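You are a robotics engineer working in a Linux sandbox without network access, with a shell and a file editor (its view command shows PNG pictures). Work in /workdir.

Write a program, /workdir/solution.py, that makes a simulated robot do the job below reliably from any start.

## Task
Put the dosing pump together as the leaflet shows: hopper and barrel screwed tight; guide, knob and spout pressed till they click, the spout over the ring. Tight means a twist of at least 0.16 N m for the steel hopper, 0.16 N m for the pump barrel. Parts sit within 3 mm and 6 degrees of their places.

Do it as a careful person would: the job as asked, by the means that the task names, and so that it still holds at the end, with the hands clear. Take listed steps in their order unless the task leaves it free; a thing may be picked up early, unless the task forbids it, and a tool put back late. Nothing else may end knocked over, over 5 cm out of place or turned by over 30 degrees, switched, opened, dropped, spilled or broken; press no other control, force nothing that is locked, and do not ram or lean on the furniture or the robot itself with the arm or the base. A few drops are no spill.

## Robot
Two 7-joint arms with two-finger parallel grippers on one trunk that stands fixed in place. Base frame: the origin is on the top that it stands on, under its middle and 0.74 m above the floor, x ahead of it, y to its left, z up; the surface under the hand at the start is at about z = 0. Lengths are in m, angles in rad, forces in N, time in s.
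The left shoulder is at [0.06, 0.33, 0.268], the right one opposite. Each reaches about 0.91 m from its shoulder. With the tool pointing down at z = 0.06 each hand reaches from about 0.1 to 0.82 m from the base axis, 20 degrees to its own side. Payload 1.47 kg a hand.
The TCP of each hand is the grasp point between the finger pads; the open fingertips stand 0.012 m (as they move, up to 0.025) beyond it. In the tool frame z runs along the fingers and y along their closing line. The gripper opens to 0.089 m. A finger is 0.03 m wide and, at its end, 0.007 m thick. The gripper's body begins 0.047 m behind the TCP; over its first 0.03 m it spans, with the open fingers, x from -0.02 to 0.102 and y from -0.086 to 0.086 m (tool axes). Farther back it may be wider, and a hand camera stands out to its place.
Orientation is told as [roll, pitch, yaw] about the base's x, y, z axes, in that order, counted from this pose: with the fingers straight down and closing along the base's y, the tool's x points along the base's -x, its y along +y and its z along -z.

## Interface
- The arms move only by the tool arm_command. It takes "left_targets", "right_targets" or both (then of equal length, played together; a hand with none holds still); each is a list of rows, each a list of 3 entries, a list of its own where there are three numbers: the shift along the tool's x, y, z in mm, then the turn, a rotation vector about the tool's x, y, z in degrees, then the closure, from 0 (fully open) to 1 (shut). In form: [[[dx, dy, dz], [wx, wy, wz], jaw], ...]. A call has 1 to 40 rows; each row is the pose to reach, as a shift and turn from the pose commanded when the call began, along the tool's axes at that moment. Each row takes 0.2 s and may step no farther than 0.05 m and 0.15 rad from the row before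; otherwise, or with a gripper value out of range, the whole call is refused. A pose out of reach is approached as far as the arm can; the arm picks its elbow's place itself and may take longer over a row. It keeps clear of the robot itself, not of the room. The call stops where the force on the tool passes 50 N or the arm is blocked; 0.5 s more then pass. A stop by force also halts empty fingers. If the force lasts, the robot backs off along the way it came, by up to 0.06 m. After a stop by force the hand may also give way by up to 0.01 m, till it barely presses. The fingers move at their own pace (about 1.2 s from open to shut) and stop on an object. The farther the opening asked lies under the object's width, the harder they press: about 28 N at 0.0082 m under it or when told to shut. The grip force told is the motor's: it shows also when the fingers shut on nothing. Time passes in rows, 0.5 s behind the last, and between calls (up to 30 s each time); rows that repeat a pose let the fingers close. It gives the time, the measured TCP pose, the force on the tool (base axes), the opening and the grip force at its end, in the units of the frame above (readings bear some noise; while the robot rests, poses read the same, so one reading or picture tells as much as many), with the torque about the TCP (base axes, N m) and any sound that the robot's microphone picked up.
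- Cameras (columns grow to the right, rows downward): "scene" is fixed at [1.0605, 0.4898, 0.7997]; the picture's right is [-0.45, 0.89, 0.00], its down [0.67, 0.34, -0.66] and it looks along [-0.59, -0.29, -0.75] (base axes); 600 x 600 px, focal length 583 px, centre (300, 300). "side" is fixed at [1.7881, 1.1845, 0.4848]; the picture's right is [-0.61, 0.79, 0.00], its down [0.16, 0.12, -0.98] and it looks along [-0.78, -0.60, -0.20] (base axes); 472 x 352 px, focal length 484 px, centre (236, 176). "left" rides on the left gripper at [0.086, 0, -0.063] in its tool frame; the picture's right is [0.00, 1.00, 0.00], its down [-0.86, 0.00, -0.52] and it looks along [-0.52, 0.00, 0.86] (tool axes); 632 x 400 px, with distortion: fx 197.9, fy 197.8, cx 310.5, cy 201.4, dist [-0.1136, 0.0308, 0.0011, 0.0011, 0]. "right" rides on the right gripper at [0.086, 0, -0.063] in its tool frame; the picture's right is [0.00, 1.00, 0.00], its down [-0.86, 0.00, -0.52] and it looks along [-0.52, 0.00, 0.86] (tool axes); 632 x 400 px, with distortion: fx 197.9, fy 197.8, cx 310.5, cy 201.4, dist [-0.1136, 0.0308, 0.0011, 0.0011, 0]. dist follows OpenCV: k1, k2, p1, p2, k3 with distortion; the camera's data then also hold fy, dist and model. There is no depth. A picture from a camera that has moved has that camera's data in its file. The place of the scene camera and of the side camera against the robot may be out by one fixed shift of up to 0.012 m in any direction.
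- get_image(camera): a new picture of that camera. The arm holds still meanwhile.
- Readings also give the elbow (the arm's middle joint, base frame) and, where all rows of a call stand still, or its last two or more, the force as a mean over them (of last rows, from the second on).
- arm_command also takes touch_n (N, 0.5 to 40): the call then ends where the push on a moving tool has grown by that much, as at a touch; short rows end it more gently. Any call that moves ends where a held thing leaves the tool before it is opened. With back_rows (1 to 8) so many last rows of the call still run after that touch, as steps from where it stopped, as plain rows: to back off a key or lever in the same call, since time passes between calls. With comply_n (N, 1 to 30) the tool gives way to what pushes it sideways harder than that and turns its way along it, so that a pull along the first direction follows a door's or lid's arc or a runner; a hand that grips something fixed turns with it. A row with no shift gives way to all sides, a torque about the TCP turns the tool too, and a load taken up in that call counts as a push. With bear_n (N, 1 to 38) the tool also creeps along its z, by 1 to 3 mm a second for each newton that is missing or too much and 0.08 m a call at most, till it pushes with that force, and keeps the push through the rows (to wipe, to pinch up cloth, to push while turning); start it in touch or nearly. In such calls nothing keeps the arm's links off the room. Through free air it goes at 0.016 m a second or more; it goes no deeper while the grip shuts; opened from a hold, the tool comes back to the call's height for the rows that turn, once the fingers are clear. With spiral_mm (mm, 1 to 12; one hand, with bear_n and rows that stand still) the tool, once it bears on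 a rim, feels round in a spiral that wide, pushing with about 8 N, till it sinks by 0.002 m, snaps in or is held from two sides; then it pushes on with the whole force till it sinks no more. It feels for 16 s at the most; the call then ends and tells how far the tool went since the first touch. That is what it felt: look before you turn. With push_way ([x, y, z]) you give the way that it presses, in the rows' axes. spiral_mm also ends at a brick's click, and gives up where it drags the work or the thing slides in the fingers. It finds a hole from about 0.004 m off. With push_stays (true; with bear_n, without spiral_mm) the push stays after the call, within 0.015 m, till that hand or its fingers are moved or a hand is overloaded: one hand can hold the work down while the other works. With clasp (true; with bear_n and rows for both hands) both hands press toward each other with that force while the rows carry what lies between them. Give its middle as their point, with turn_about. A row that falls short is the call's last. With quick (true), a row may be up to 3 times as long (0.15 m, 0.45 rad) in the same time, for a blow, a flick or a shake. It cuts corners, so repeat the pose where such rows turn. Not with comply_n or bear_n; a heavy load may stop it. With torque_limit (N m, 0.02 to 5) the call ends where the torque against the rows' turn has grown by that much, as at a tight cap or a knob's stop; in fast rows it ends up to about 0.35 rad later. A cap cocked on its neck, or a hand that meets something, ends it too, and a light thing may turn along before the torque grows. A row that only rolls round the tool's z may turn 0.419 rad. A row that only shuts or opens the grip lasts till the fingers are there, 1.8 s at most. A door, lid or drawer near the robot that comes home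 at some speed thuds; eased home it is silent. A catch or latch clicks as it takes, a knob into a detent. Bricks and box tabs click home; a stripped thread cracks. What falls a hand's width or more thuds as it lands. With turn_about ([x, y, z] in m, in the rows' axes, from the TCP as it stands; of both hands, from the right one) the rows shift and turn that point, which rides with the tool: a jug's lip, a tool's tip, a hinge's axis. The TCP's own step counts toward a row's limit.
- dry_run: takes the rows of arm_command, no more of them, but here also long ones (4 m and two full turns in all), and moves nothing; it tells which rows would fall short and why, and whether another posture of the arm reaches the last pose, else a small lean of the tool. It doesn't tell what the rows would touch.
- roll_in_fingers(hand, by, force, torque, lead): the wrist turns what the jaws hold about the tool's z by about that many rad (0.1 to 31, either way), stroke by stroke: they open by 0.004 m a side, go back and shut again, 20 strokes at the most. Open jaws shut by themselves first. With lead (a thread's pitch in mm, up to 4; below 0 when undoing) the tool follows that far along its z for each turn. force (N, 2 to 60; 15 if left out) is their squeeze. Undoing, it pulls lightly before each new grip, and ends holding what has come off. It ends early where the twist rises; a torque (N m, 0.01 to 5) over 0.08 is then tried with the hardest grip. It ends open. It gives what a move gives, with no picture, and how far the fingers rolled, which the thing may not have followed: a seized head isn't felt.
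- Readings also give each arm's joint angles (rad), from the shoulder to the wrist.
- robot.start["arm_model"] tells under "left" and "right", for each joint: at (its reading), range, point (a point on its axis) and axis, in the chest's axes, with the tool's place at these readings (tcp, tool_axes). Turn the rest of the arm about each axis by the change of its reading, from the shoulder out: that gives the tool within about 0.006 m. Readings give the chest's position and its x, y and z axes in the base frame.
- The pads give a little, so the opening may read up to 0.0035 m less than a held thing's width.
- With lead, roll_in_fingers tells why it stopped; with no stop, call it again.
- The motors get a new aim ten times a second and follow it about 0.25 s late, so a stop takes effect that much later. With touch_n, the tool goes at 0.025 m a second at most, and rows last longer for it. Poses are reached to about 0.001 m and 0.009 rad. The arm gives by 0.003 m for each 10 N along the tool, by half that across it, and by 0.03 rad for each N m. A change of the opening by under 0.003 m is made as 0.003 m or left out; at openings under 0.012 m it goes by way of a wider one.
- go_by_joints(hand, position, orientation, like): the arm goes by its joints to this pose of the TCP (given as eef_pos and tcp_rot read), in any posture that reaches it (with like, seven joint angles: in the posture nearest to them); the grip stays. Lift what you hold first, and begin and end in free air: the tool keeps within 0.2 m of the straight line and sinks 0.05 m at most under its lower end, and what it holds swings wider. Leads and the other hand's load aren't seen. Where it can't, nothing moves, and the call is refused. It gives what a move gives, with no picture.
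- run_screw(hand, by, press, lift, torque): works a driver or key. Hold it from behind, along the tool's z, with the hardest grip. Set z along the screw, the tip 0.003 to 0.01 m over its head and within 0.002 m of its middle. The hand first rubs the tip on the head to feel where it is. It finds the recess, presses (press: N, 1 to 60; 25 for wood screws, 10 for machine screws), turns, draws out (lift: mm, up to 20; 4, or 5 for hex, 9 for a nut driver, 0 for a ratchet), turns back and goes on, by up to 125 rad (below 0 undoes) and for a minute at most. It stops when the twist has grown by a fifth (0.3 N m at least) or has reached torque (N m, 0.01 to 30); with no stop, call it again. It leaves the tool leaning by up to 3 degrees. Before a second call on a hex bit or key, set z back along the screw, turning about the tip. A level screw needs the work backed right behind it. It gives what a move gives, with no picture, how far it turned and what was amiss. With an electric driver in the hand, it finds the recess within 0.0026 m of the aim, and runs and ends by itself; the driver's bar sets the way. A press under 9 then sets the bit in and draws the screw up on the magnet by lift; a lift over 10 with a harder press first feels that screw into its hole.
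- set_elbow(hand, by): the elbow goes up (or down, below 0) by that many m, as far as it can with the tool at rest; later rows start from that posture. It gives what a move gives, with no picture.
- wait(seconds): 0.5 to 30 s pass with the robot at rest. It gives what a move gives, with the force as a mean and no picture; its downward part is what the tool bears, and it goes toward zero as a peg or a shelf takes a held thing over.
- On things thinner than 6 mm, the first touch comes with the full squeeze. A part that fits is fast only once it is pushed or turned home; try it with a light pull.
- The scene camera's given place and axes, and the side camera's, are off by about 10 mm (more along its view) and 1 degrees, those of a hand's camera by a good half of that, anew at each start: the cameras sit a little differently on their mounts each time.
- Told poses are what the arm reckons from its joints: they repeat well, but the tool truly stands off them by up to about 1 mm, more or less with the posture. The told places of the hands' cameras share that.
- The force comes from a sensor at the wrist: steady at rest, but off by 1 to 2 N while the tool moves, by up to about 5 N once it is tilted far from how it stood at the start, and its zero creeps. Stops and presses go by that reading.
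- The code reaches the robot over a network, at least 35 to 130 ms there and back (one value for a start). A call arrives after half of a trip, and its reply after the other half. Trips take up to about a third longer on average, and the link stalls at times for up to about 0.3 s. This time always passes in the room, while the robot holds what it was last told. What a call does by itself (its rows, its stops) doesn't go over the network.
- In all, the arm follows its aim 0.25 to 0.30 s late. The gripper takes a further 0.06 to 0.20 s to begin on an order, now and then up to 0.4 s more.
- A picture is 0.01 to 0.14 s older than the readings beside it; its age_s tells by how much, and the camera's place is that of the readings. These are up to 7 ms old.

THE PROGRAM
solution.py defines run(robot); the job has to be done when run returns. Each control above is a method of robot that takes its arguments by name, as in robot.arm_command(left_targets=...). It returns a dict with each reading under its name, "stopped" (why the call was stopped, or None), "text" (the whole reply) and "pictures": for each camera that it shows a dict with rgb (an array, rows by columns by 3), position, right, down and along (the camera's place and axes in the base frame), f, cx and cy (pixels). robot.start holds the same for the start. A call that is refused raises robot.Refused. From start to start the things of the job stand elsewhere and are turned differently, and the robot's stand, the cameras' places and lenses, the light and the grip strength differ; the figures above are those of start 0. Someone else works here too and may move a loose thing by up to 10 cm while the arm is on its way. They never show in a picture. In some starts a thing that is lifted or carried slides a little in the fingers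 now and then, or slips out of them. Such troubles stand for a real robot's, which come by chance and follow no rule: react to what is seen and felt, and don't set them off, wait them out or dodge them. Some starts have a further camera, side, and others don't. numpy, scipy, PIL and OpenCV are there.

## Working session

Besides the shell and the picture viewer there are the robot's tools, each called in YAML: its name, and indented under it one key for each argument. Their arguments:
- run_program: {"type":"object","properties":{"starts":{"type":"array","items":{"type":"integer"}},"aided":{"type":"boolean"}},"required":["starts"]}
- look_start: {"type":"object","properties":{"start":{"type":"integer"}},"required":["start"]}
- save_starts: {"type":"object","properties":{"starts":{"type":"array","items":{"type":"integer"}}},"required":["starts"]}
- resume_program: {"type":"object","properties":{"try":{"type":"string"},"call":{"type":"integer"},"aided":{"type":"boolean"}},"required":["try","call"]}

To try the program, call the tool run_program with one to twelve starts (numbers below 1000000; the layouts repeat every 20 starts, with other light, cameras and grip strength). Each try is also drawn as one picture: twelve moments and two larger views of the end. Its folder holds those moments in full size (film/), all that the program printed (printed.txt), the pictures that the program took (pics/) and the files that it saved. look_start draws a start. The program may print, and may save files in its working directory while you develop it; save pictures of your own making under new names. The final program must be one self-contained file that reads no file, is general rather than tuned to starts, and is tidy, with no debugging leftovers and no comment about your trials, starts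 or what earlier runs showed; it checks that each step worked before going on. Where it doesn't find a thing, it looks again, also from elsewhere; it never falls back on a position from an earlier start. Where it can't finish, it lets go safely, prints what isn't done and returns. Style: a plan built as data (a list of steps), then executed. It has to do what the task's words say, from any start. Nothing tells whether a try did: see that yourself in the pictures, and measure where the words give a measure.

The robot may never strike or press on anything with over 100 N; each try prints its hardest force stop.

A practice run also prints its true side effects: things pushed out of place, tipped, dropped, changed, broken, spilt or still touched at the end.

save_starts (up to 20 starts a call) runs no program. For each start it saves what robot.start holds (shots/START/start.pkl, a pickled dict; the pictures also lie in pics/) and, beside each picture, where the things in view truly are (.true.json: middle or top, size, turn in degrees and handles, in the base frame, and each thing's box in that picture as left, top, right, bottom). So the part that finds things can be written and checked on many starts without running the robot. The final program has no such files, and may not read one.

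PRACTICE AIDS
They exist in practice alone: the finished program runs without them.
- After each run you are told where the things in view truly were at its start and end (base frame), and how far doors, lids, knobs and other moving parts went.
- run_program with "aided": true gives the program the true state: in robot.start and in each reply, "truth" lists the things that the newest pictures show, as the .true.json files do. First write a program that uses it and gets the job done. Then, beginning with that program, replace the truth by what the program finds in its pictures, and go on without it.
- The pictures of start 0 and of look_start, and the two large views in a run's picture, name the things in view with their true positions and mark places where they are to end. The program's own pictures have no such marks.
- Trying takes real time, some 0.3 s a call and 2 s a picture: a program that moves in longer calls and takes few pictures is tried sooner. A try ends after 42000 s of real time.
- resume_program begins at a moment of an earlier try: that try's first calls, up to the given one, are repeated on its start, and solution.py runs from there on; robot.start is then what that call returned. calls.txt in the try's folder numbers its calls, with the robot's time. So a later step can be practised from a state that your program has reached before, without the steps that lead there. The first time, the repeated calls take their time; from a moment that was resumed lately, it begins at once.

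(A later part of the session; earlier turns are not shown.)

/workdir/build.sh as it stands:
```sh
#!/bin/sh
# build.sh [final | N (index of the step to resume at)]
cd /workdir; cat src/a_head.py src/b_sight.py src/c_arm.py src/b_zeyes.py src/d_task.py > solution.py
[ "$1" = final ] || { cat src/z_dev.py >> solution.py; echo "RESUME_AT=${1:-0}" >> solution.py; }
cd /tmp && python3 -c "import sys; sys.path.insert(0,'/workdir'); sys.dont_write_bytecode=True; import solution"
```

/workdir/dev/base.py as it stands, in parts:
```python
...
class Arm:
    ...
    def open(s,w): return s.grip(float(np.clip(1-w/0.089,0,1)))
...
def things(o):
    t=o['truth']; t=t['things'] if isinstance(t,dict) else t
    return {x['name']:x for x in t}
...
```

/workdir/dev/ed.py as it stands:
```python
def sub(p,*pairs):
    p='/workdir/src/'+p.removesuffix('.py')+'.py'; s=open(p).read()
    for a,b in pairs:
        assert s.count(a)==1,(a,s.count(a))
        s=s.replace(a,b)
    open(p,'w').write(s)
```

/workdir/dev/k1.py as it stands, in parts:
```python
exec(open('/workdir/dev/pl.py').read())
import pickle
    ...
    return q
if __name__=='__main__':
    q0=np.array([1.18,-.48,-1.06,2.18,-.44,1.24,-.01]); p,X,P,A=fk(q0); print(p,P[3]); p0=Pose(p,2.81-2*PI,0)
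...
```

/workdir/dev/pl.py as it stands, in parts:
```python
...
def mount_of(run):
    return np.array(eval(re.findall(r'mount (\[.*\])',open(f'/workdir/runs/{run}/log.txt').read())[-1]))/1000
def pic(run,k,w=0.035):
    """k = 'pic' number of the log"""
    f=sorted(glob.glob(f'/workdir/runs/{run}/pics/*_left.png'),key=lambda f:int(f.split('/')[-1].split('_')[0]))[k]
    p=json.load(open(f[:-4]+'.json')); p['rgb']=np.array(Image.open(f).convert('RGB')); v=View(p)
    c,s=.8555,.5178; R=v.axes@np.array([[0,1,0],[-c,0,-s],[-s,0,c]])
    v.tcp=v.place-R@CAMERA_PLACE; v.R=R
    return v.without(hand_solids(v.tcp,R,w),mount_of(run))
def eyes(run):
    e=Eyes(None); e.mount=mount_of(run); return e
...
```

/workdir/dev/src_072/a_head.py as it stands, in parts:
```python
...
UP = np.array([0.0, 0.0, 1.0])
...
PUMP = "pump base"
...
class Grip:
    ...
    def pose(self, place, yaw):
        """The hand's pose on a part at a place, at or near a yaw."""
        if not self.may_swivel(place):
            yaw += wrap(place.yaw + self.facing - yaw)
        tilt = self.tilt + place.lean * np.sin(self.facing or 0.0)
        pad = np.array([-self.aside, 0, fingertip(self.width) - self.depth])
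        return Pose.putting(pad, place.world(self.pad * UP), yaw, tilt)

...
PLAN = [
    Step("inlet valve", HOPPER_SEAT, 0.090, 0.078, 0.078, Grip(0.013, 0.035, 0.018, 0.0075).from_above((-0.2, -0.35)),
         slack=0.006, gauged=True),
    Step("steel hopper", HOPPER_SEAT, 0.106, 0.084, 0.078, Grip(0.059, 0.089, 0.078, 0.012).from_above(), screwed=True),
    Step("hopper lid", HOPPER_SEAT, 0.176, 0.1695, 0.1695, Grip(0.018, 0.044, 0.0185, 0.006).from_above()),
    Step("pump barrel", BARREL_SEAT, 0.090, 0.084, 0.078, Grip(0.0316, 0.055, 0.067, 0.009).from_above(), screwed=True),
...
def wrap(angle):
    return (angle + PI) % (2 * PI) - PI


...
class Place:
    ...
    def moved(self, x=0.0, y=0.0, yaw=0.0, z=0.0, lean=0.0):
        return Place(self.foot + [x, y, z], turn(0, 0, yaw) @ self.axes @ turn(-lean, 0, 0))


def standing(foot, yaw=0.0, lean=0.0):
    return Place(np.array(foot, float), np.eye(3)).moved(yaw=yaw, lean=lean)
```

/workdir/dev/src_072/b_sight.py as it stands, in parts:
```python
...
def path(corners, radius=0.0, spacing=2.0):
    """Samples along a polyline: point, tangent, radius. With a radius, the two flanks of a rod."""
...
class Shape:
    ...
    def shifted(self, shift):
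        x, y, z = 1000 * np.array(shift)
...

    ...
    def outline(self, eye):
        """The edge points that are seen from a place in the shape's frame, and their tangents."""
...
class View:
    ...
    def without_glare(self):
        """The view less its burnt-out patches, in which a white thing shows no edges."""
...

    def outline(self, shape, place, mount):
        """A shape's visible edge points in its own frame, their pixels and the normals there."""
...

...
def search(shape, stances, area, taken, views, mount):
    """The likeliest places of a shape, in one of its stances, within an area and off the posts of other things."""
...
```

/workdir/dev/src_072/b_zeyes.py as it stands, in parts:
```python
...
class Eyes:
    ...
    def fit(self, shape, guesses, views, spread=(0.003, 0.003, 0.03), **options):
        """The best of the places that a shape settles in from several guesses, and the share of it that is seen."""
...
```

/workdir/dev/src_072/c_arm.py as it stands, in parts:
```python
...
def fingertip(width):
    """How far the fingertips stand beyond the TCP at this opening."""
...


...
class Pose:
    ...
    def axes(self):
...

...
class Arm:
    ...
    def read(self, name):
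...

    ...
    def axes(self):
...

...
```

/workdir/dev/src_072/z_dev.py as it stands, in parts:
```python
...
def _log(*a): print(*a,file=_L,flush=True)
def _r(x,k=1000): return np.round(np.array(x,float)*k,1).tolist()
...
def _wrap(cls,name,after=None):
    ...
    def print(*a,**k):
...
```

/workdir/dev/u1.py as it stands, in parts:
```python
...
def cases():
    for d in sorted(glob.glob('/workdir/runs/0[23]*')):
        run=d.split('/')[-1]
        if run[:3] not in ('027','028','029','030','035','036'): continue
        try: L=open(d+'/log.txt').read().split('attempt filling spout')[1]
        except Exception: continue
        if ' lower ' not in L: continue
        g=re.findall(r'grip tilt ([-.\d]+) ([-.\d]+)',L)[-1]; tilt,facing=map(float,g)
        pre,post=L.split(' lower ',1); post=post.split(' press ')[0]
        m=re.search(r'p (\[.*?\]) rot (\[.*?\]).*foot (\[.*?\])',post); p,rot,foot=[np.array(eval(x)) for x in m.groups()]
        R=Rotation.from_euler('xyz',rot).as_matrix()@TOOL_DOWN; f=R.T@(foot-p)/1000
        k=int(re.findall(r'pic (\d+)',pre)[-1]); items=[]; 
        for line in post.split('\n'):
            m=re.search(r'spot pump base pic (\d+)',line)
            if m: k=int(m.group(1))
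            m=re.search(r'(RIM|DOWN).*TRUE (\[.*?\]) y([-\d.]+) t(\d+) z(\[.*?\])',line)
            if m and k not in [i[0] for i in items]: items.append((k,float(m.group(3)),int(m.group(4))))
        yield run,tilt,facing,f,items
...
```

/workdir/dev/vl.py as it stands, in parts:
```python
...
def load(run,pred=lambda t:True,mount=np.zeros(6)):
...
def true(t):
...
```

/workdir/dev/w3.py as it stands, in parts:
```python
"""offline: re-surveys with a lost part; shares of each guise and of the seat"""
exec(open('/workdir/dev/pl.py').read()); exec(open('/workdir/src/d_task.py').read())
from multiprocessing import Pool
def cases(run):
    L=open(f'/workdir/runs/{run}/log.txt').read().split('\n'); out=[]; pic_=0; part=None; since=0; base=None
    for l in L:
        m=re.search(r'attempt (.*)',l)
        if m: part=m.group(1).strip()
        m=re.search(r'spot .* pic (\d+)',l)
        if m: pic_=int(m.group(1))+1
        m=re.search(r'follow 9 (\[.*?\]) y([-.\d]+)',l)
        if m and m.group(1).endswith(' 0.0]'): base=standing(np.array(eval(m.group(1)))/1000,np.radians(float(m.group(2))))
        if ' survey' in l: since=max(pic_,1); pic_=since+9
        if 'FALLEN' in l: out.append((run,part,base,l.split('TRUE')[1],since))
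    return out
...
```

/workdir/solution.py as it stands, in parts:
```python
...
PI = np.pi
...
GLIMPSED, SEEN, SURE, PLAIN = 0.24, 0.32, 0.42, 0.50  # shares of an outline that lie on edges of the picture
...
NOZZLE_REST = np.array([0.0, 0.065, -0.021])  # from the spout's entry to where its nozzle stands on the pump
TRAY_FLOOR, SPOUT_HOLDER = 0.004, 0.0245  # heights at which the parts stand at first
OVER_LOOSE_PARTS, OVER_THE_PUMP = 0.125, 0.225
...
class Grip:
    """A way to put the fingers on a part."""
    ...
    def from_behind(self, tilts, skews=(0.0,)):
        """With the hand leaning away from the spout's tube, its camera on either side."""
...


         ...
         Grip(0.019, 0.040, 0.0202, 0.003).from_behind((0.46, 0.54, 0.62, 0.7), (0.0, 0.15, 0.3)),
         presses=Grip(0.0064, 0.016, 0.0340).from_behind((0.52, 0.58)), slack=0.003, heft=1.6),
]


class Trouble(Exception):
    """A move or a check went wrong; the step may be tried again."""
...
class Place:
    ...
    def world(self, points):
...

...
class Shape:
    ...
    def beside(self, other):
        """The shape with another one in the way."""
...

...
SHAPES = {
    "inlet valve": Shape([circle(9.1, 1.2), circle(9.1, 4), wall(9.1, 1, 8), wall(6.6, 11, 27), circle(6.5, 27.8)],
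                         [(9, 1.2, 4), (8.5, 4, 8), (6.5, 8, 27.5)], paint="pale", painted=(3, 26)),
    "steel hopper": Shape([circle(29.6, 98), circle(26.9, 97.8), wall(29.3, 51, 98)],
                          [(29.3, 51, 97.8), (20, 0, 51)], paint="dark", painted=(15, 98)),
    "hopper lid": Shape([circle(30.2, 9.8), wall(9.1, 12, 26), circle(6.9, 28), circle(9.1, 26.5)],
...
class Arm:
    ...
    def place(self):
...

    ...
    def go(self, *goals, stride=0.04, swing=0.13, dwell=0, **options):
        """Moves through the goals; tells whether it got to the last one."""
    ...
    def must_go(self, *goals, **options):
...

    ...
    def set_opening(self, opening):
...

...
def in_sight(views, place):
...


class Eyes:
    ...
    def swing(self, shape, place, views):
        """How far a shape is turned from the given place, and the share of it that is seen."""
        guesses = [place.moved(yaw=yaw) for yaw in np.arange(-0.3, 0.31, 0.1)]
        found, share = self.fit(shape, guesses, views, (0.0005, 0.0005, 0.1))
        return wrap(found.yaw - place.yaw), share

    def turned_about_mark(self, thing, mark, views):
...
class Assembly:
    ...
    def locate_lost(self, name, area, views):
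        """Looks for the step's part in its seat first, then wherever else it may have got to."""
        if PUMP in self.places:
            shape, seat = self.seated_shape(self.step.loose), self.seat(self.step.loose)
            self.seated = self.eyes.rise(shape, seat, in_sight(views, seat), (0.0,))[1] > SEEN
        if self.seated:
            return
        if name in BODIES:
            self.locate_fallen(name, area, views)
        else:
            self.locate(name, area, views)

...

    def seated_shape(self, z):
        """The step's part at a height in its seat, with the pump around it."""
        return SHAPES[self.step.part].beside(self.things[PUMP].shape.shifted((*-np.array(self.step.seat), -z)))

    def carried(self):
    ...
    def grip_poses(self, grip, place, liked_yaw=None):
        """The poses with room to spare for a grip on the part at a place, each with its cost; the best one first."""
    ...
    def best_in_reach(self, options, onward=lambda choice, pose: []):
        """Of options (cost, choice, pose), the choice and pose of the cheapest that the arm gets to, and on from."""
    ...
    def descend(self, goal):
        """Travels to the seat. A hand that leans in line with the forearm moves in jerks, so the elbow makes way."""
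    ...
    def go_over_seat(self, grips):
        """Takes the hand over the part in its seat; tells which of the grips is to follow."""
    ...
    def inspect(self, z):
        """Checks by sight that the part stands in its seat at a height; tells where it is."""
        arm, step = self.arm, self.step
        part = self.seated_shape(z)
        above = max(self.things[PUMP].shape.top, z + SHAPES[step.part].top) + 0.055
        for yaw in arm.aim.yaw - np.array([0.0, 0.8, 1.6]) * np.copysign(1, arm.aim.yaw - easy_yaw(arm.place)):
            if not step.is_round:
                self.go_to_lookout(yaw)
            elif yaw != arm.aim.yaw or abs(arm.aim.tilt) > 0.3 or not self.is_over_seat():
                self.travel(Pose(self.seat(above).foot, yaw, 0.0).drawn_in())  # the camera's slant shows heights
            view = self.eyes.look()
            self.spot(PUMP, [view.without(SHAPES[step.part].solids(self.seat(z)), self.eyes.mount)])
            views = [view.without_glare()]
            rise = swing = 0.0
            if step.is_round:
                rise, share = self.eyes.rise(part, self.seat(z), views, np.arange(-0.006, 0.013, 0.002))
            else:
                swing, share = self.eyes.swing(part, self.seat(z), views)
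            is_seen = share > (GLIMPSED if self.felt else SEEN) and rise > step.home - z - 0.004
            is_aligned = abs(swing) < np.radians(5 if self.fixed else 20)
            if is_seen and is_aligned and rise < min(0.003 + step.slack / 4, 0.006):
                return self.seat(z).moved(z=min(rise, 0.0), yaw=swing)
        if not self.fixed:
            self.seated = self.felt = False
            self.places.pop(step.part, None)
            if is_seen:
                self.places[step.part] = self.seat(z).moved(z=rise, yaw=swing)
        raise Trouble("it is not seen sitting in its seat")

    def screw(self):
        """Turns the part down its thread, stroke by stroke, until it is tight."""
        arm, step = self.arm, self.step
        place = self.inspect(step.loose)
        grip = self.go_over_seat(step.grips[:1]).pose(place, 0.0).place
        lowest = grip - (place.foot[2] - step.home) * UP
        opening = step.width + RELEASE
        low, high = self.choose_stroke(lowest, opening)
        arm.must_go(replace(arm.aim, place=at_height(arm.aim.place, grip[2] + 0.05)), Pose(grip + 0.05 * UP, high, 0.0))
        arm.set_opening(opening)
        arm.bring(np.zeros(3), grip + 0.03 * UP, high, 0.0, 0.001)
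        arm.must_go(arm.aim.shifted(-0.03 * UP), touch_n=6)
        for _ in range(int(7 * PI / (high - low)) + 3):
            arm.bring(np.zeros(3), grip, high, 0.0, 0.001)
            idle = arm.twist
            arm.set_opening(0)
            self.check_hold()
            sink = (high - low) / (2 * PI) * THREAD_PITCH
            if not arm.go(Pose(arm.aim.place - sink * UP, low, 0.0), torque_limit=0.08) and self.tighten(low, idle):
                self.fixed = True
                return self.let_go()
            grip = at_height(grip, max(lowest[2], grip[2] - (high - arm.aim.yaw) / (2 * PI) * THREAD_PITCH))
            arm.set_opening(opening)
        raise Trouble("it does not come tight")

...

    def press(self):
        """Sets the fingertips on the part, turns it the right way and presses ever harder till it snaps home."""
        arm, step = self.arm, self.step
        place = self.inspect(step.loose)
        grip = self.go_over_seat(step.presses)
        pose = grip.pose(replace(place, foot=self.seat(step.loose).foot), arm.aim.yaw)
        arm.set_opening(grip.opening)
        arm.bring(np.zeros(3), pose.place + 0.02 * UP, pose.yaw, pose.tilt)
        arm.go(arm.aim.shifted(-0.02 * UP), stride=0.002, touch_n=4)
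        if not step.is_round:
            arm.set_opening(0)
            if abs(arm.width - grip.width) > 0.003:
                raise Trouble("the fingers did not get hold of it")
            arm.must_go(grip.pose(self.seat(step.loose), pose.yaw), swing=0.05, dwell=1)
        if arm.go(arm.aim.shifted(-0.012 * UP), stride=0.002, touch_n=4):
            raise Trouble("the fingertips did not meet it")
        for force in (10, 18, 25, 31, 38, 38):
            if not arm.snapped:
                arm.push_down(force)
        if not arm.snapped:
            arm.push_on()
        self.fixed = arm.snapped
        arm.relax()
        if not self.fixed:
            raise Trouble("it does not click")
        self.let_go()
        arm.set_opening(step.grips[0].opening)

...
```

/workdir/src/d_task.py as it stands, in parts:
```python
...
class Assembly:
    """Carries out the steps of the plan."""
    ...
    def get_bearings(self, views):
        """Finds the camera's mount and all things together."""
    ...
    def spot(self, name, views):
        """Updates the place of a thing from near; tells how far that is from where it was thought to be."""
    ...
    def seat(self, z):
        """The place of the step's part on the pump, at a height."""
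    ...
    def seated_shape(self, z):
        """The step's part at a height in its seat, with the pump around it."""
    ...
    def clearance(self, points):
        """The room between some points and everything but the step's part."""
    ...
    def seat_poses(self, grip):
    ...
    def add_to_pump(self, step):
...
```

```bash
cd /workdir && cat > dev/s1.py <<'E'
"""offline: share of the seated spout against its swing"""
exec(open('/workdir/dev/pl.py').read()); exec(open('/workdir/src/d_task.py').read())
from multiprocessing import Pool
import pickle,os
_mo=mount_of; M={}
def mount_of(run): return M[run] if run in M else _mo(run)
def cases(run):
    L=open(f'/workdir/runs/{run}/log.txt').read().split('\n'); out=[]
    for i,l in enumerate(L):
        if l.startswith('     swing') and 'spot pump' in L[i-1]:
            k=int(re.search(r'pic (\d+)',L[i-1]).group(1)); by=float(re.search(r'TRUE .*? y(\S+)',L[i-1]).group(1))
            f=[x for x in L[:i] if 'follow' in x][-1]; m=re.search(r'(\[.*?\]) y([-.\d]+)',f)
            t=re.search(r'TRUE .*? y(\S+) t(\d+)',l)
            if t and int(t.group(2))>0: out.append((run,k,np.array(eval(m.group(1)))/1000,float(m.group(2)),float(t.group(1))-by))
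    return out
def job(run,foot,yaw):
    class A: pass
    j=Assembly(A()); j.eyes.mount=mount_of(run); j.places={}
    for st in PLAN[:7]: j.add_to_pump(st)
    j.step=PLAN[7]; j.places[PUMP]=standing(foot,np.radians(yaw)); return j
Y=np.arange(-1.1,4.3,.1)
def one(c):
    cv2.setNumThreads(1); run,k,foot,yaw,true=c; j=job(run,foot,yaw); v=pic(run,k,.029); z=.065
    if run in M: j.spot(PUMP,[v])
    V=[v.without_glare()]; sh=j.seated_shape(z); s=j.seat(z); t=time.time()
    F=[j.eyes.fit(sh,[s.moved(yaw=y)],V,(.0005,.0005,.1)) for y in Y]; t=time.time()-t
    F=[(np.degrees(wrap(p.yaw-s.yaw)),q) for p,q in F]
    ok=max([f for f in F if abs(f[0]-true)<8],key=itemgetter(1),default=(0,0)); bad=max([f for f in F if abs(f[0]-true)>=12],key=itemgetter(1))
    near=max([f for f in F if abs(f[0])<20],key=itemgetter(1))
    print(run,k,'true %.0f'%true,'right %.0f:%.2f'%ok,'wrong %.0f:%.2f'%bad,'near %.0f:%.2f'%near,'%.1fs'%t,'<<<' if bad[1]>ok[1]-.05 else '',flush=True)
def calib(run):
    f=f'/workdir/dev/mount_{run}.pkl'
    if not os.path.exists(f):
        class A: pass
        M[run]=np.zeros(6); j=Assembly(A()); j.get_bearings([pic(run,n,.089) for n in range(1,10)]); pickle.dump(j.eyes.mount,open(f,'wb'))
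    M[run]=pickle.load(open(f,'rb'))
if __name__=='__main__':
    r='072_start143'; calib(r)
    N=sorted(int(f.split('/')[-1].split('_')[0]) for f in glob.glob(f'/workdir/runs/{r}/pics/*_left.png'))
    C=[(r,N.index(n),np.array([.539,.261,0]),80,-35) for n in (460,463,465)]
    C+=sum([cases(d.split('/')[-1]) for d in sorted(glob.glob('/workdir/runs/0[5-7]*_*')) if os.path.exists(d+'/log.txt') and d.split('/')[-1][:3] in('053','055','059','068','069','071')],[])
    Pool(2).map(one,C,1)
E
timeout 560 python3 dev/s1.py
```

```text
(no output)
```

```bash
cd /workdir && ls dev/*.pkl; (OMP_NUM_THREADS=1 OPENBLAS_NUM_THREADS=1 timeout 200 python3 dev/s1.py) | head -80
```

```text
dev/m0.pkl
dev/m1.pkl
dev/mount_072_start143.pkl
dev/mounts.pkl
072_start143 59 true -35 right -34:0.31 wrong -59:0.13 near -20:0.07 0.6s 
072_start143 58 true -35 right -34:0.38 wrong -60:0.13 near -14:0.07 0.6s 
053_start64 53 true 1 right 1:0.47 wrong 29:0.16 near 1:0.47 0.6s 
072_start143 60 true -35 right -33:0.45 wrong 41:0.24 near 7:0.18 0.6s 
053_start66 54 true -2 right -1:0.51 wrong -121:0.29 near -1:0.51 0.6s 
053_start67 76 true -2 right -2:0.52 wrong -59:0.26 near -2:0.52 0.6s 
053_start68 56 true 2 right -1:0.51 wrong 18:0.36 near -1:0.51 0.6s 
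053_start70 59 true -1 right -2:0.49 wrong -60:0.28 near -2:0.49 0.6s 
053_start71 68 true 1 right -1:0.54 wrong -129:0.32 near -1:0.54 0.6s 
053_start72 54 true 3 right 2:0.35 wrong 38:0.19 near 2:0.35 0.6s 
053_start73 64 true -1 right -1:0.43 wrong -119:0.31 near -1:0.43 0.6s 
053_start74 64 true 0 right -0:0.48 wrong -125:0.43 near -0:0.48 0.6s 
055_start65 53 true -1 right -1:0.49 wrong -123:0.25 near -1:0.49 0.6s 
055_start75 54 true 0 right 1:0.48 wrong 124:0.27 near 1:0.48 0.6s 
055_start76 68 true 1 right 1:0.42 wrong 98:0.31 near 1:0.42 0.6s 
055_start77 55 true 0 right 1:0.36 wrong -59:0.20 near 1:0.36 0.6s 
055_start78 59 true -6 right -5:0.50 wrong -59:0.28 near -5:0.50 0.6s 
055_start79 53 true 0 right 1:0.52 wrong 27:0.26 near 1:0.52 0.6s 
055_start81 55 true 1 right 1:0.59 wrong -52:0.46 near 1:0.59 0.6s 
055_start82 55 true 2 right 2:0.53 wrong 27:0.25 near 2:0.53 0.6s 
055_start83 55 true 0 right 1:0.41 wrong 27:0.19 near 1:0.41 0.6s 
059_start101 57 true 0 right -0:0.44 wrong 135:0.27 near -0:0.44 0.6s 
059_start95 55 true 1 right 2:0.45 wrong -59:0.24 near 2:0.45 0.6s 
059_start97 55 true 1 right 2:0.42 wrong 38:0.20 near 2:0.42 0.6s 
059_start99 56 true 2 right 2:0.51 wrong -60:0.27 near 2:0.51 0.6s 
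068_start100 53 true 4 right 3:0.55 wrong 24:0.42 near 3:0.55 0.6s 
068_start87 54 true 0 right 2:0.33 wrong 49:0.23 near 2:0.33 0.6s 
068_start87 55 true 0 right 1:0.37 wrong -117:0.32 near 1:0.37 0.5s 
068_start96 55 true 3 right 4:0.44 wrong 23:0.34 near 4:0.44 0.6s 
068_start98 55 true 0 right 1:0.40 wrong -60:0.23 near 1:0.40 0.5s 
069_start102 55 true -3 right -2:0.45 wrong -59:0.32 near -2:0.45 0.6s 
069_start103 56 true 0 right -0:0.41 wrong -60:0.17 near -0:0.41 0.6s 
069_start104 54 true 3 right 4:0.40 wrong -60:0.14 near 4:0.40 0.6s 
069_start105 55 true 0 right -1:0.51 wrong 134:0.38 near -1:0.51 0.5s 
069_start106 56 true 1 right 1:0.44 wrong -125:0.27 near 1:0.44 0.5s 
069_start107 53 true 1 right 1:0.54 wrong -60:0.27 near 1:0.54 0.5s 
069_start108 64 true 1 right 2:0.52 wrong 18:0.42 near 2:0.52 0.6s 
069_start110 61 true -2 right -2:0.52 wrong -60:0.24 near -2:0.52 0.5s 
069_start111 54 true -4 right -5:0.48 wrong -65:0.36 near -5:0.48 0.5s 
069_start112 56 true 2 right 2:0.53 wrong 40:0.36 near 2:0.53 0.6s 
071_start115 58 true 2 right 3:0.50 wrong -58:0.26 near 3:0.50 0.6s 
071_start116 67 true -1 right -0:0.48 wrong 102:0.27 near -0:0.48 0.6s 
071_start117 71 true -3 right -2:0.50 wrong -64:0.35 near -2:0.50 0.6s 
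071_start118 53 true 1 right 1:0.39 wrong -59:0.17 near 1:0.39 0.6s 
071_start119 66 true 1 right 0:0.43 wrong 17:0.35 near 0:0.43 0.6s 
071_start123 56 true 1 right 2:0.40 wrong -63:0.21 near 2:0.40 0.6s 
071_start124 54 true -3 right -2:0.47 wrong 18:0.21 near -2:0.47 0.6s 
071_start127 54 true -3 right -2:0.53 wrong 21:0.33 near -2:0.53 0.6s 
071_start130 56 true 1 right 1:0.46 wrong -59:0.18 near 1:0.46 0.6s 
```

```bash
cd /workdir && cat > dev/s2.py <<'E'
"""offline: hand swings that have room and reach for the press grip, per layout"""
exec(open('/workdir/dev/pl.py').read()); exec(open('/workdir/src/d_task.py').read())
B={}
for n in range(20):
    for f in glob.glob(f'/workdir/shots/{n}/**/*.true.json',recursive=True):
        t=json.load(open(f)); t=t['things'] if isinstance(t,dict) else t
        for x in t:
            if x['name']=='dosing pump base': B[n]=(x['centre'][:2],x['yaw'])
def job(foot,yaw):
    class A: pass
    j=Assembly(A()); j.places={}
    for st in PLAN[:7]: j.add_to_pump(st)
    j.step=PLAN[7]; j.places[PUMP]=standing([*foot,0],np.radians(yaw)); return j
if __name__=='__main__':
  for n,(c,y) in B.items():
    j=job(c,y); seat=j.seat(.065)
    cost,g,p=min([(c,g,p) for g in j.step.presses for c,p in j.seat_poses(g)],key=itemgetter(0))
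    out=[]
    for op in (.016,.030,.040):
        H=[h for h in range(-70,91,5) if (q:=g.pose(seat.moved(yaw=np.radians(h)),p.yaw)).leeway>0 and q.shifted(.02*UP).leeway>0 and j.clearance(q.outline(op))>.002]
        out.append((min(H),max(H)) if H else None)
    print(n,y,'tilt %.2f'%g.tilt,out)
E
python3 dev/s2.py
```

```text
0 13.0 tilt 0.58 [(-70, 90), (-70, 90), (-70, 90)]
1 -104.0 tilt -0.58 [(-30, 0), (-30, -5), (-30, -10)]
2 144.0 tilt 0.58 [(-70, 90), (-70, 90), (-70, 90)]
3 80.0 tilt 0.58 [(-70, 90), (-70, 90), (-70, 90)]
4 114.0 tilt 0.58 [(-70, 90), (-70, 90), (-70, 90)]
5 -111.0 tilt -0.58 [(-70, 0), (-70, -5), (-70, -10)]
6 -102.0 tilt -0.58 [(-70, 0), (-70, -5), (-70, -10)]
7 116.0 tilt 0.58 [(-70, 90), (-70, 90), (-70, 90)]
8 4.0 tilt 0.58 [(-70, 90), (-70, 90), (-70, 90)]
10 64.0 tilt 0.58 [(-70, 90), (-70, 90), (-70, 90)]
11 -69.0 tilt -0.58 [(-5, 0), (-5, -5), None]
12 -53.0 tilt -0.58 [(-70, 0), (-70, -5), (-70, -10)]
13 -22.0 tilt -0.58 [(-70, 0), (-70, -5), (-70, -10)]
14 -59.0 tilt -0.58 [(-70, 0), (-70, -5), (-70, -10)]
15 55.0 tilt 0.58 [(-70, 90), (-70, 90), (-70, 90)]
16 86.0 tilt 0.58 [(-70, 90), (-70, 90), (-70, 90)]
17 87.0 tilt 0.58 [(-70, 90), (-70, 90), (-70, 90)]
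18 91.0 tilt 0.58 [(-70, 90), (-70, 90), (-70, 90)]
19 67.0 tilt 0.58 [(-70, 90), (-70, 90), (-70, 90)]
```

```bash
cd /workdir && cat > dev/s3.py <<'E'
exec(open('/workdir/dev/s2.py').read().split("if __name__")[0])
def dense(s,opening):
    tip, half = fingertip(opening), opening / 2
    corners = [(0.015, half + 0.007, tip), (0.015, half + 0.012, tip - 0.030), (0.016, half + 0.030, tip - 0.048),(0.016, half + 0.038, tip - 0.060), (0.025, 0.060, -0.075), (0.040, 0.050, -0.110),(0.045, 0.040, -0.155), (0.050, 0.040, -0.200)]
    C=np.array([np.array(a)*(1-t)+np.array(b)*t for a,b in pairwise(corners) for t in (0,.25,.5,.75)])
    pts=[(sx*x,sy*y,z) for x,y,z in C for sx in (-1,0,1) for sy in ((-1,1) if z>tip-.045 else np.linspace(-1,1,9))]
    pts+=[(x, y, -0.047) for x in (0.065, 0.085, 0.105) for y in (-0.024, 0.0, 0.024)]
    return s.place+np.array(pts)@s.axes.T
for n in (3,1,11):
    c,y=B[n]; j=job(c,y); seat=j.seat(.065)
    cost,g,p=min([(c,g,p) for g in j.step.presses for c,p in j.seat_poses(g)],key=itemgetter(0))
    print(n,g.tilt); H=range(-40,61,10); print('     ',list(H))
    for op in (.016,.024,.032,.040):
        print(op,[round(1000*j.clearance(g.pose(seat.moved(yaw=np.radians(h)),p.yaw).outline(op))) for h in H],[round(1000*j.clearance(dense(g.pose(seat.moved(yaw=np.radians(h)),p.yaw),op))) for h in H])
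    print('leeway',[round(1000*g.pose(seat.moved(yaw=np.radians(h)),p.yaw).leeway) for h in H])
E
python3 dev/s3.py
```

```text
3 0.58
      [-40, -30, -20, -10, 0, 10, 20, 30, 40, 50, 60]
0.016 [14, 14, 16, 10, 4, 0, -6, -9, -13, -15, -6] [14, 14, 16, 10, 3, -2, -9, -11, -14, -15, -13]
0.024 [14, 14, 15, 8, 1, -4, -10, -11, -16, -13, -3] [14, 14, 15, 8, 1, -4, -11, -12, -16, -16, -14]
0.032 [13, 12, 13, 6, -2, -5, -14, -14, -17, -10, 0] [13, 12, 13, 6, -2, -5, -14, -14, -17, -17, -14]
0.04 [11, 9, 9, 5, -4, -7, -11, -13, -13, -6, 2] [11, 9, 9, 5, -4, -8, -13, -13, -18, -16, -14]
leeway [162, 140, 123, 110, 102, 99, 102, 110, 123, 140, 162]
1 -0.58
      [-40, -30, -20, -10, 0, 10, 20, 30, 40, 50, 60]
0.016 [-4, 8, 17, 10, 4, 0, -6, -9, -13, -15, -6] [-4, 8, 17, 10, 3, -2, -9, -11, -14, -15, -13]
0.024 [-4, 8, 15, 8, 1, -4, -10, -11, -16, -13, -3] [-4, 8, 15, 8, 1, -4, -11, -12, -16, -16, -14]
0.032 [-4, 8, 13, 6, -2, -5, -14, -14, -17, -10, 0] [-4, 8, 13, 6, -2, -5, -14, -14, -17, -17, -14]
0.04 [-4, 8, 9, 5, -4, -7, -11, -13, -13, -6, 2] [-4, 8, 9, 5, -4, -8, -13, -13, -18, -16, -14]
leeway [93, 83, 77, 75, 77, 83, 93, 107, 123, 143, 166]
11 -0.58
      [-40, -30, -20, -10, 0, 10, 20, 30, 40, 50, 60]
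0.016 [18, 18, 17, 10, 4, 0, -6, -9, -13, -15, -6] [18, 18, 17, 10, 3, -2, -9, -11, -14, -15, -13]
0.024 [16, 16, 15, 8, 1, -4, -10, -11, -16, -13, -3] [16, 16, 15, 8, 1, -4, -11, -12, -16, -16, -14]
0.032 [13, 12, 13, 6, -2, -5, -14, -14, -17, -10, 0] [13, 12, 13, 6, -2, -5, -14, -14, -17, -17, -14]
0.04 [11, 9, 9, 5, -4, -7, -11, -13, -13, -6, 2] [11, 9, 9, 5, -4, -8, -13, -13, -18, -16, -14]
leeway [-21, -18, -10, 1, 17, 35, 56, 80, 105, 132, 159]
```

```bash
cd /workdir && python3 - <<'E'
import sys; sys.path.insert(0,'dev'); sys.dont_write_bytecode=True
from ed import sub
sub('b_zeyes',("""        guesses = [place.moved(yaw=yaw) for yaw in np.arange(-0.3, 0.31, 0.1)]
        found, share = self.fit(shape, guesses, views, (0.0005, 0.0005, 0.1))
        return wrap(found.yaw - place.yaw), share
""","""        near, farther = (self.fit(shape, [place.moved(yaw=yaw) for yaw in yaws], views, (0.0005, 0.0005, 0.1))
                         for yaws in (np.arange(-0.3, 0.31, 0.1), np.arange(-1.1, 4.3, 0.1)))
        found, share = farther if farther[1] > near[1] + 0.08 else near
        return wrap(found.yaw - place.yaw), share
"""))
sub('a_head',("""TRAY_FLOOR, SPOUT_HOLDER =""","""TUBE_MIDDLE = np.array([0.0, -0.028, 0.048])  # of the spout, from its foot
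ASKEW = 0.17  # the most that the fingers turn the spout as they take it to press it
TRAY_FLOOR, SPOUT_HOLDER ="""),
("""         presses=Grip(0.0064, 0.016, 0.0340).from_behind((0.52, 0.58)), slack=0.003, heft=1.6),
]
""","""         presses=Grip(0.0064, 0.016, 0.0340).from_behind((0.52, 0.58)), slack=0.003, heft=1.6),
]
SWEEPS = [Grip(0.0, 0.0, 0.0, 0.004, side * 0.55, aside=side * 0.008) for side in (1, -1)]  # a corner of the fingertips
"""))
sub('d_task',("""        if PUMP in self.places:
            shape, seat = self.seated_shape(self.step.loose), self.seat(self.step.loose)
            self.seated = self.eyes.rise(shape, seat, in_sight(views, seat), (0.0,))[1] > SEEN
        if self.seated:
""","""        self.seated = PUMP in self.places and self.sight_in_seat(self.step.loose, views, (0.0,))[2] > SEEN
        if self.seated:
"""),
("""    def seated_shape(self, z):
        \"\"\"The step's part at a height in its seat, with the pump around it.\"\"\"
        return SHAPES[self.step.part].beside(self.things[PUMP].shape.shifted((*-np.array(self.step.seat), -z)))
""","""    def sight_in_seat(self, z, views, rises):
        \"\"\"How far the step's part stands over a height in its seat, how far it is turned, and the share seen of it.\"\"\"
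        seat = self.seat(z)
        shape = SHAPES[self.step.part].beside(self.things[PUMP].shape.shifted((*-np.array(self.step.seat), -z)))
        if not self.step.is_round:
            return 0.0, *self.eyes.swing(shape, seat, in_sight(views, seat))
        rise, share = self.eyes.rise(shape, seat, in_sight(views, seat), rises)
        return rise, 0.0, share
"""),
("""        \"\"\"Checks by sight that the part stands in its seat at a height; tells where it is.\"\"\"
        arm, step = self.arm, self.step
        part = self.seated_shape(z)
""","""        \"\"\"Checks by sight that the part stands in its seat at a height; tells where it is.\"\"\"
        arm, step = self.arm, self.step
"""),
("""            views = [view.without_glare()]
            rise = swing = 0.0
            if step.is_round:
                rise, share = self.eyes.rise(part, self.seat(z), views, np.arange(-0.006, 0.013, 0.002))
            else:
                swing, share = self.eyes.swing(part, self.seat(z), views)
""","""            rise, swing, share = self.sight_in_seat(z, [view.without_glare()], np.arange(-0.006, 0.013, 0.002))
"""),
("""            is_aligned = abs(swing) < np.radians(5 if self.fixed else 20)
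            if is_seen and is_aligned and rise < min(0.003 + step.slack / 4, 0.006):
""","""            is_stuck_askew = self.fixed and abs(swing) > np.radians(5)
            if is_seen and not is_stuck_askew and rise < min(0.003 + step.slack / 4, 0.006):
"""),
("""    def press(self):
""","""    def sweep(self, swing):
        \"\"\"Pushes the loose spout's tube round to the ring, the way that doesn't pass the barrel.\"\"\"
        arm, seat = self.arm, self.seat(self.step.loose)
        swing = wrap(swing - PI / 2) + PI / 2
        lag = np.copysign(0.46, swing)  # of the fingertips behind the tube
        arc = [standing(seat.moved(yaw=yaw).world(TUBE_MIDDLE)) for yaw in np.linspace(swing + 1.7 * lag, lag, 12)]

        def along_arc(grip, pose):
            return [grip.pose(place, pose.yaw) for place in arc]

        options = [(cost, grip, pose) for grip in SWEEPS for cost, pose in self.grip_poses(grip, arc[0], arm.aim.yaw)
                   if all(self.clearance(onward.outline(0.0)) > 0.002 for onward in along_arc(grip, pose))]
        grip, pose = self.best_in_reach(options, along_arc)
        arm.set_opening(0)
        self.descend(pose.shifted(0.02 * UP))
        arm.must_go(*along_arc(grip, pose), stride=0.003, touch_n=4)
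        arm.must_go(arm.aim.shifted(0.02 * UP), stride=0.005)

    def align(self):
        \"\"\"Sees to it that the loose part points about the right way; tells how far it is turned.\"\"\"
        for _ in range(4):
            swing = wrap(self.inspect(self.step.loose).yaw - self.seat(0.0).yaw)
            if abs(swing) < ASKEW:
                return swing
            self.sweep(swing)
        raise Trouble("it does not stay over the ring")

    def press(self):
"""),
("""        place = self.inspect(step.loose)
        grip = self.go_over_seat(step.presses)
        pose = grip.pose(replace(place, foot=self.seat(step.loose).foot), arm.aim.yaw)
""","""        swing = min(self.align(), 0.05)  # farther round, the hand would meet the barrel
        grip = self.go_over_seat(step.presses)
        pose = grip.pose(self.seat(step.loose).moved(yaw=swing), arm.aim.yaw)
"""))
E
./build.sh final; awk 'length>120' solution.py; cat > dev/s4.py <<'E'
"""offline: is there a sweep for each layout and swing"""
exec(open('/workdir/dev/s2.py').read().split("if __name__")[0])
def dense(s,opening):
    tip, half = fingertip(opening), opening / 2
    corners = [(0.015, half + 0.007, tip), (0.015, half + 0.012, tip - 0.030), (0.016, half + 0.030, tip - 0.048),(0.016, half + 0.038, tip - 0.060), (0.025, 0.060, -0.075), (0.040, 0.050, -0.110),(0.045, 0.040, -0.155), (0.050, 0.040, -0.200)]
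    C=np.array([np.array(a)*(1-t)+np.array(b)*t for a,b in pairwise(corners) for t in (0,.25,.5,.75)])
    pts=[(sx*x,sy*y,z) for x,y,z in C for sx in (-1,0,1) for sy in np.linspace(-1,1,9)]
    pts+=[(x, y, -0.047) for x in (0.035,.05,0.065, 0.085, 0.105) for y in (-0.024, 0.0, 0.024)]
    return s.place+np.array(pts)@s.axes.T
class Stop(Exception): pass
for n,(c,y) in B.items():
    j=job(c,y); seat=j.seat(.065); out=[]
    cost,g,p=min([(c,g,p) for g in j.step.grips for c,p in j.seat_poses(g)],key=itemgetter(0))
    j.arm.aim=p
    def best(options,onward):
        if not options: out.append('-'); raise Stop
        cost,g,p=min(options,key=itemgetter(0)); W=onward(g,p); W+=[W[0].shifted(h*UP) for h in (.02,.05,.08)]+[W[-1].shifted(h*UP) for h in (.02,.05,.08)]
        out.append('%+.0f/%d/%d'%(g.tilt/.55,1000*min(j.clearance(dense(q,0)) for q in W),1000*min(q.leeway for q in W[:12]))); raise Stop
    j.best_in_reach=best
    for s in (-62,-45,-30,-12,12,30,60,100,150,200,235):
        try: j.sweep(np.radians(s))
        except Stop: pass
    print(n,y,' '.join(out))
E
python3 dev/s4.py
```

```text
0 13.0 - - - -1/0/93 +1/10/162 +1/10/160 +1/10/160 +1/10/160 +1/15/88 - -
1 -104.0 - - - +1/0/97 -1/10/100 -1/7/91 -1/7/78 -1/10/65 -1/10/63 - -
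2 144.0 - - - -1/2/231 +1/10/50 +1/10/44 +1/10/39 +1/10/39 +1/15/1 +1/0/44 -
3 80.0 - - - -1/1/72 +1/10/154 +1/10/148 +1/10/135 +1/10/116 +1/15/159 - -
4 114.0 - - - -1/3/156 +1/10/64 +1/10/56 +1/10/44 +1/10/37 +1/15/49 - -
5 -111.0 - - - +1/0/88 -1/10/116 -1/10/108 -1/10/94 -1/10/79 -1/10/76 - -
6 -102.0 - - - +1/1/157 -1/10/43 -1/10/34 -1/10/20 -1/12/16 -1/15/12 - -
7 116.0 - - - -1/2/113 +1/10/109 +1/10/101 +1/10/89 +1/10/84 +1/15/81 - -
8 4.0 - - - +1/0/176 -1/10/204 -1/10/201 -1/10/200 -1/10/200 -1/10/200 -1/0/207 -
10 64.0 - - - -1/2/84 +1/10/176 +1/10/173 +1/10/162 +1/10/143 +1/15/208 +1/0/87 -
11 -69.0 - - - +1/0/234 +1/26/219 +1/23/211 +1/24/179 +1/20/148 -1/0/9 - -
12 -53.0 - - - +1/0/199 -1/10/72 -1/10/65 -1/10/55 -1/10/52 -1/10/52 - -
13 -22.0 - - - +1/2/159 -1/10/74 -1/10/68 -1/10/62 -1/10/62 -1/10/62 - -
14 -59.0 - - - +1/1/224 -1/10/43 -1/10/35 -1/10/24 -1/10/20 -1/10/20 -1/0/25 -
15 55.0 - - - -1/1/103 +1/10/182 +1/10/181 +1/10/171 +1/10/153 +1/15/207 -1/0/89 -
16 86.0 - - - -1/0/52 +1/10/150 +1/10/142 +1/10/128 +1/10/113 +1/15/154 - -
17 87.0 - - - -1/2/90 +1/10/122 +1/10/115 +1/10/101 +1/10/84 +1/15/142 +1/0/74 -
18 91.0 - - - -1/1/138 +1/10/64 +1/10/56 +1/10/42 +1/10/28 +1/15/56 - -
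19 67.0 - - - -1/2/55 +1/10/180 +1/10/175 +1/10/162 +1/10/143 +1/15/202 +1/0/77 -
```

```bash
cd /workdir && python3 - <<'E'
import sys; sys.path.insert(0,'dev'); sys.dont_write_bytecode=True
from ed import sub
s=open('src/d_task.py').read()
a=s.index('    def sweep(self, swing):'); b=s.index('    def press(self):')
s=s[:a]+'''    def sweep(self, swing):
        """Pushes the tube of a loose spout that has swung away from the barrel back over the ring."""
        arm, seat = self.arm, self.seat(self.step.loose)
        lag = 0.46  # of the fingertips behind the tube
        arc = [standing(seat.moved(yaw=yaw).world(TUBE_MIDDLE)) for yaw in np.linspace(swing + 1.7 * lag, lag, 12)]

        def along_arc(grip, pose):
            return [grip.pose(place, pose.yaw) for place in arc]

        options = [(cost, grip, pose) for grip in SWEEPS for cost, pose in self.grip_poses(grip, arc[0], arm.aim.yaw)
                   if all(self.clearance(onward.outline(0.0)) > 0.002 for onward in along_arc(grip, pose))]
        grip, pose = self.best_in_reach(options, along_arc)
        arm.set_opening(0)
        self.descend(pose.shifted(0.02 * UP))
        arm.must_go(*along_arc(grip, pose), stride=0.003, touch_n=4)
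        arm.must_go(arm.aim.shifted(0.02 * UP), stride=0.005)

    def align(self):
        """Sees to it that the loose part is turned no farther than the hand can follow; tells how far it is."""
        for _ in range(4):
            swing = wrap(self.inspect(self.step.loose).yaw - self.seat(0.0).yaw - PI / 2) + PI / 2
            if swing < ASKEW:
                return swing
            self.sweep(swing)
        raise Trouble("it does not stay over the ring")

    def follow_swing(self, grip, swing):
        """The pose that turns after a swung part as far as there is room, and the opening that takes in the rest."""
        for rest in np.linspace(0.0, swing, 9):
            pose = grip.pose(self.seat(self.step.loose).moved(yaw=swing - rest), self.arm.aim.yaw)
            opening = grip.opening + 0.03 * max(0.0, abs(rest) - ASKEW)
            if self.step.is_round or (self.clearance(pose.outline(opening)) > 0.001 and pose.leeway > 0):
                return pose, opening
        raise Trouble("there is no room to turn it")

'''+s[b:]
open('src/d_task.py','w').write(s)
sub('d_task',("""        swing = min(self.align(), 0.05)  # farther round, the hand would meet the barrel
        grip = self.go_over_seat(step.presses)
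        pose = grip.pose(self.seat(step.loose).moved(yaw=swing), arm.aim.yaw)
        arm.set_opening(grip.opening)
""","""        swing = self.align()
        grip = self.go_over_seat(step.presses)
        pose, opening = self.follow_swing(grip, swing)
        arm.set_opening(opening)
"""))
E
cat > dev/swing.py <<'E'

# hook: swings the loose spout on purpose before the press; _SWINGS in degrees
def _impose(job,target):
    arm,seat=job.arm,job.seat(job.step.loose); s0=wrap(job.inspect(job.step.loose).yaw-seat.yaw); lag=-np.copysign(.46,target-s0)
    arc=[standing(seat.moved(yaw=y).world(TUBE_MIDDLE)) for y in np.linspace(s0+1.45*lag,target+lag,12)]
    al=lambda g,p:[g.pose(q,p.yaw) for q in arc]
    O=[(c,g,p) for g in SWEEPS for c,p in job.grip_poses(g,arc[0],arm.aim.yaw) if all(job.clearance(o.outline(0.))>.002 for o in al(g,p))]
    g,p=job.best_in_reach(O,al); arm.set_opening(0); job.descend(p.shifted(.02*UP)); ok=arm.go(*al(g,p),stride=.003,touch_n=4); _log('IMPOSED',np.degrees(target),ok,_r(arm.force,1))
    arm.must_go(arm.aim.shifted(.02*UP),stride=.005)
_press=Assembly.press
def _p(job):
    while _SWINGS:
        try: _impose(job,np.radians(_SWINGS.pop(0)))
        except Trouble as t: _log('IMPOSE FAILED',t); continue
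        if _SWINGS: job.align()
    return _press(job)
Assembly.press=_p
_wrap(Assembly,'sweep',lambda s,o,w:_log('    SWEPT from %.0f'%np.degrees(w),np.round(s.arm.read('tcp_rot'),2).tolist(),np.round(s.arm.read('joint angles'),2).tolist()))
_wrap(Assembly,'follow_swing',lambda s,o,g,w:_log('    FOLLOW %.0f hand %.0f opening %.0f'%(np.degrees(w),np.degrees(wrap(o[0].yaw-g.facing-s.seat(0.).yaw)),1000*o[1])))
E
cat > dev/swing.sh <<'E'
#!/bin/sh
cd /workdir; ./build.sh 7; cat dev/swing.py >> solution.py; echo "_SWINGS=[$1]" >> solution.py
E
chmod +x dev/swing.sh; dev/swing.sh "20,50,100,150,-35"
for d in runs/072_*; do python3 - $d <<'E'
import sys
L=[l.split()[-1] for l in open(sys.argv[1]+'/calls.txt') if l[0].isdigit()]; N=[l.split()[0] for l in open(sys.argv[1]+'/calls.txt') if l[0].isdigit()]
I=[i for i in range(len(L)-6) if L[i:i+6]==['dry_run','arm_command','set_elbow','get_image','arm_command','get_image']]
print(sys.argv[1],[N[i-1] for i in I])
E
done
```

```text
runs/072_start140 ['20', '46', '120', '146', '169', '246', '277', '311', '348']
runs/072_start141 ['20', '46', '115', '135', '208', '214', '238', '277', '314']
runs/072_start142 ['20', '53', '124', '148', '218', '284', '325']
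runs/072_start143 ['20', '44', '120', '162', '240', '334', '377']
runs/072_start144 ['20', '46', '116', '138', '211', '287', '330']
runs/072_start145 ['20', '53', '157', '182', '257', '285', '318', '358']
runs/072_start146 ['20', '46', '80', '145', '170', '247', '274', '306', '342']
runs/072_start147 ['20', '47', '117', '138', '340']
runs/072_start148 ['20', '47', '115', '222', '249']
runs/072_start150 ['20', '45', '119', '142', '216', '241', '277', '349']
```

resume_program:
  try: "072_start143"
  call: 377
  aided: true

```text
start 143: the program ran to its end; ended at 939 s after 145 calls; force stops 0; side effects: none; picture: runs/074_start143/film.png
truly, at the start (base frame, m): dosing pump base middle [0.539, 0.261, 0.045], turned 80.0 degrees; inlet valve middle [0.732, 0.305, 0.018], turned 168.0 degrees; pump piston middle [0.325, 0.17, 0.056], turned 180.0 degrees; hopper lid middle [0.807, 0.274, 0.018], turned 168.0 degrees; steel hopper middle [0.78, 0.172, 0.053], turned 168.0 degrees; pump barrel middle [0.245, 0.17, 0.042], turned 180.0 degrees; rod guide middle [0.327, 0.235, 0.012], turned 180.0 degrees; piston knob middle [0.327, 0.302, 0.016], turned 180.0 degrees; filling spout middle [0.25, 0.298, 0.052], turned 180.0 degrees; dosing pump leaflet middle [0.616, -0.08, 0.133], turned 170.0 degrees; washed pump tray middle [0.285, 0.23, 0.02], turned 180.0 degrees
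truly, at the end (base frame, m): dosing pump base middle [0.539, 0.261, 0.045], turned 80.0 degrees; inlet valve middle [0.508, 0.203, 0.092], turned 153.0 degrees; pump piston middle [0.521, 0.272, 0.13], turned -68.0 degrees; hopper lid middle [0.508, 0.203, 0.183], turned 157.0 degrees; steel hopper middle [0.508, 0.203, 0.127], turned 173.0 degrees; pump barrel middle [0.521, 0.272, 0.116], turned -48.0 degrees; rod guide middle [0.521, 0.272, 0.152], turned -46.0 degrees; piston knob middle [0.521, 0.272, 0.186], turned -94.0 degrees; filling spout middle [0.553, 0.325, 0.091], turned 80.0 degrees; washed pump tray middle [0.285, 0.23, 0.02], turned -180.0 degrees; washed hopper tray middle [0.762, 0.232, 0.006], turned 168.0 degrees
```

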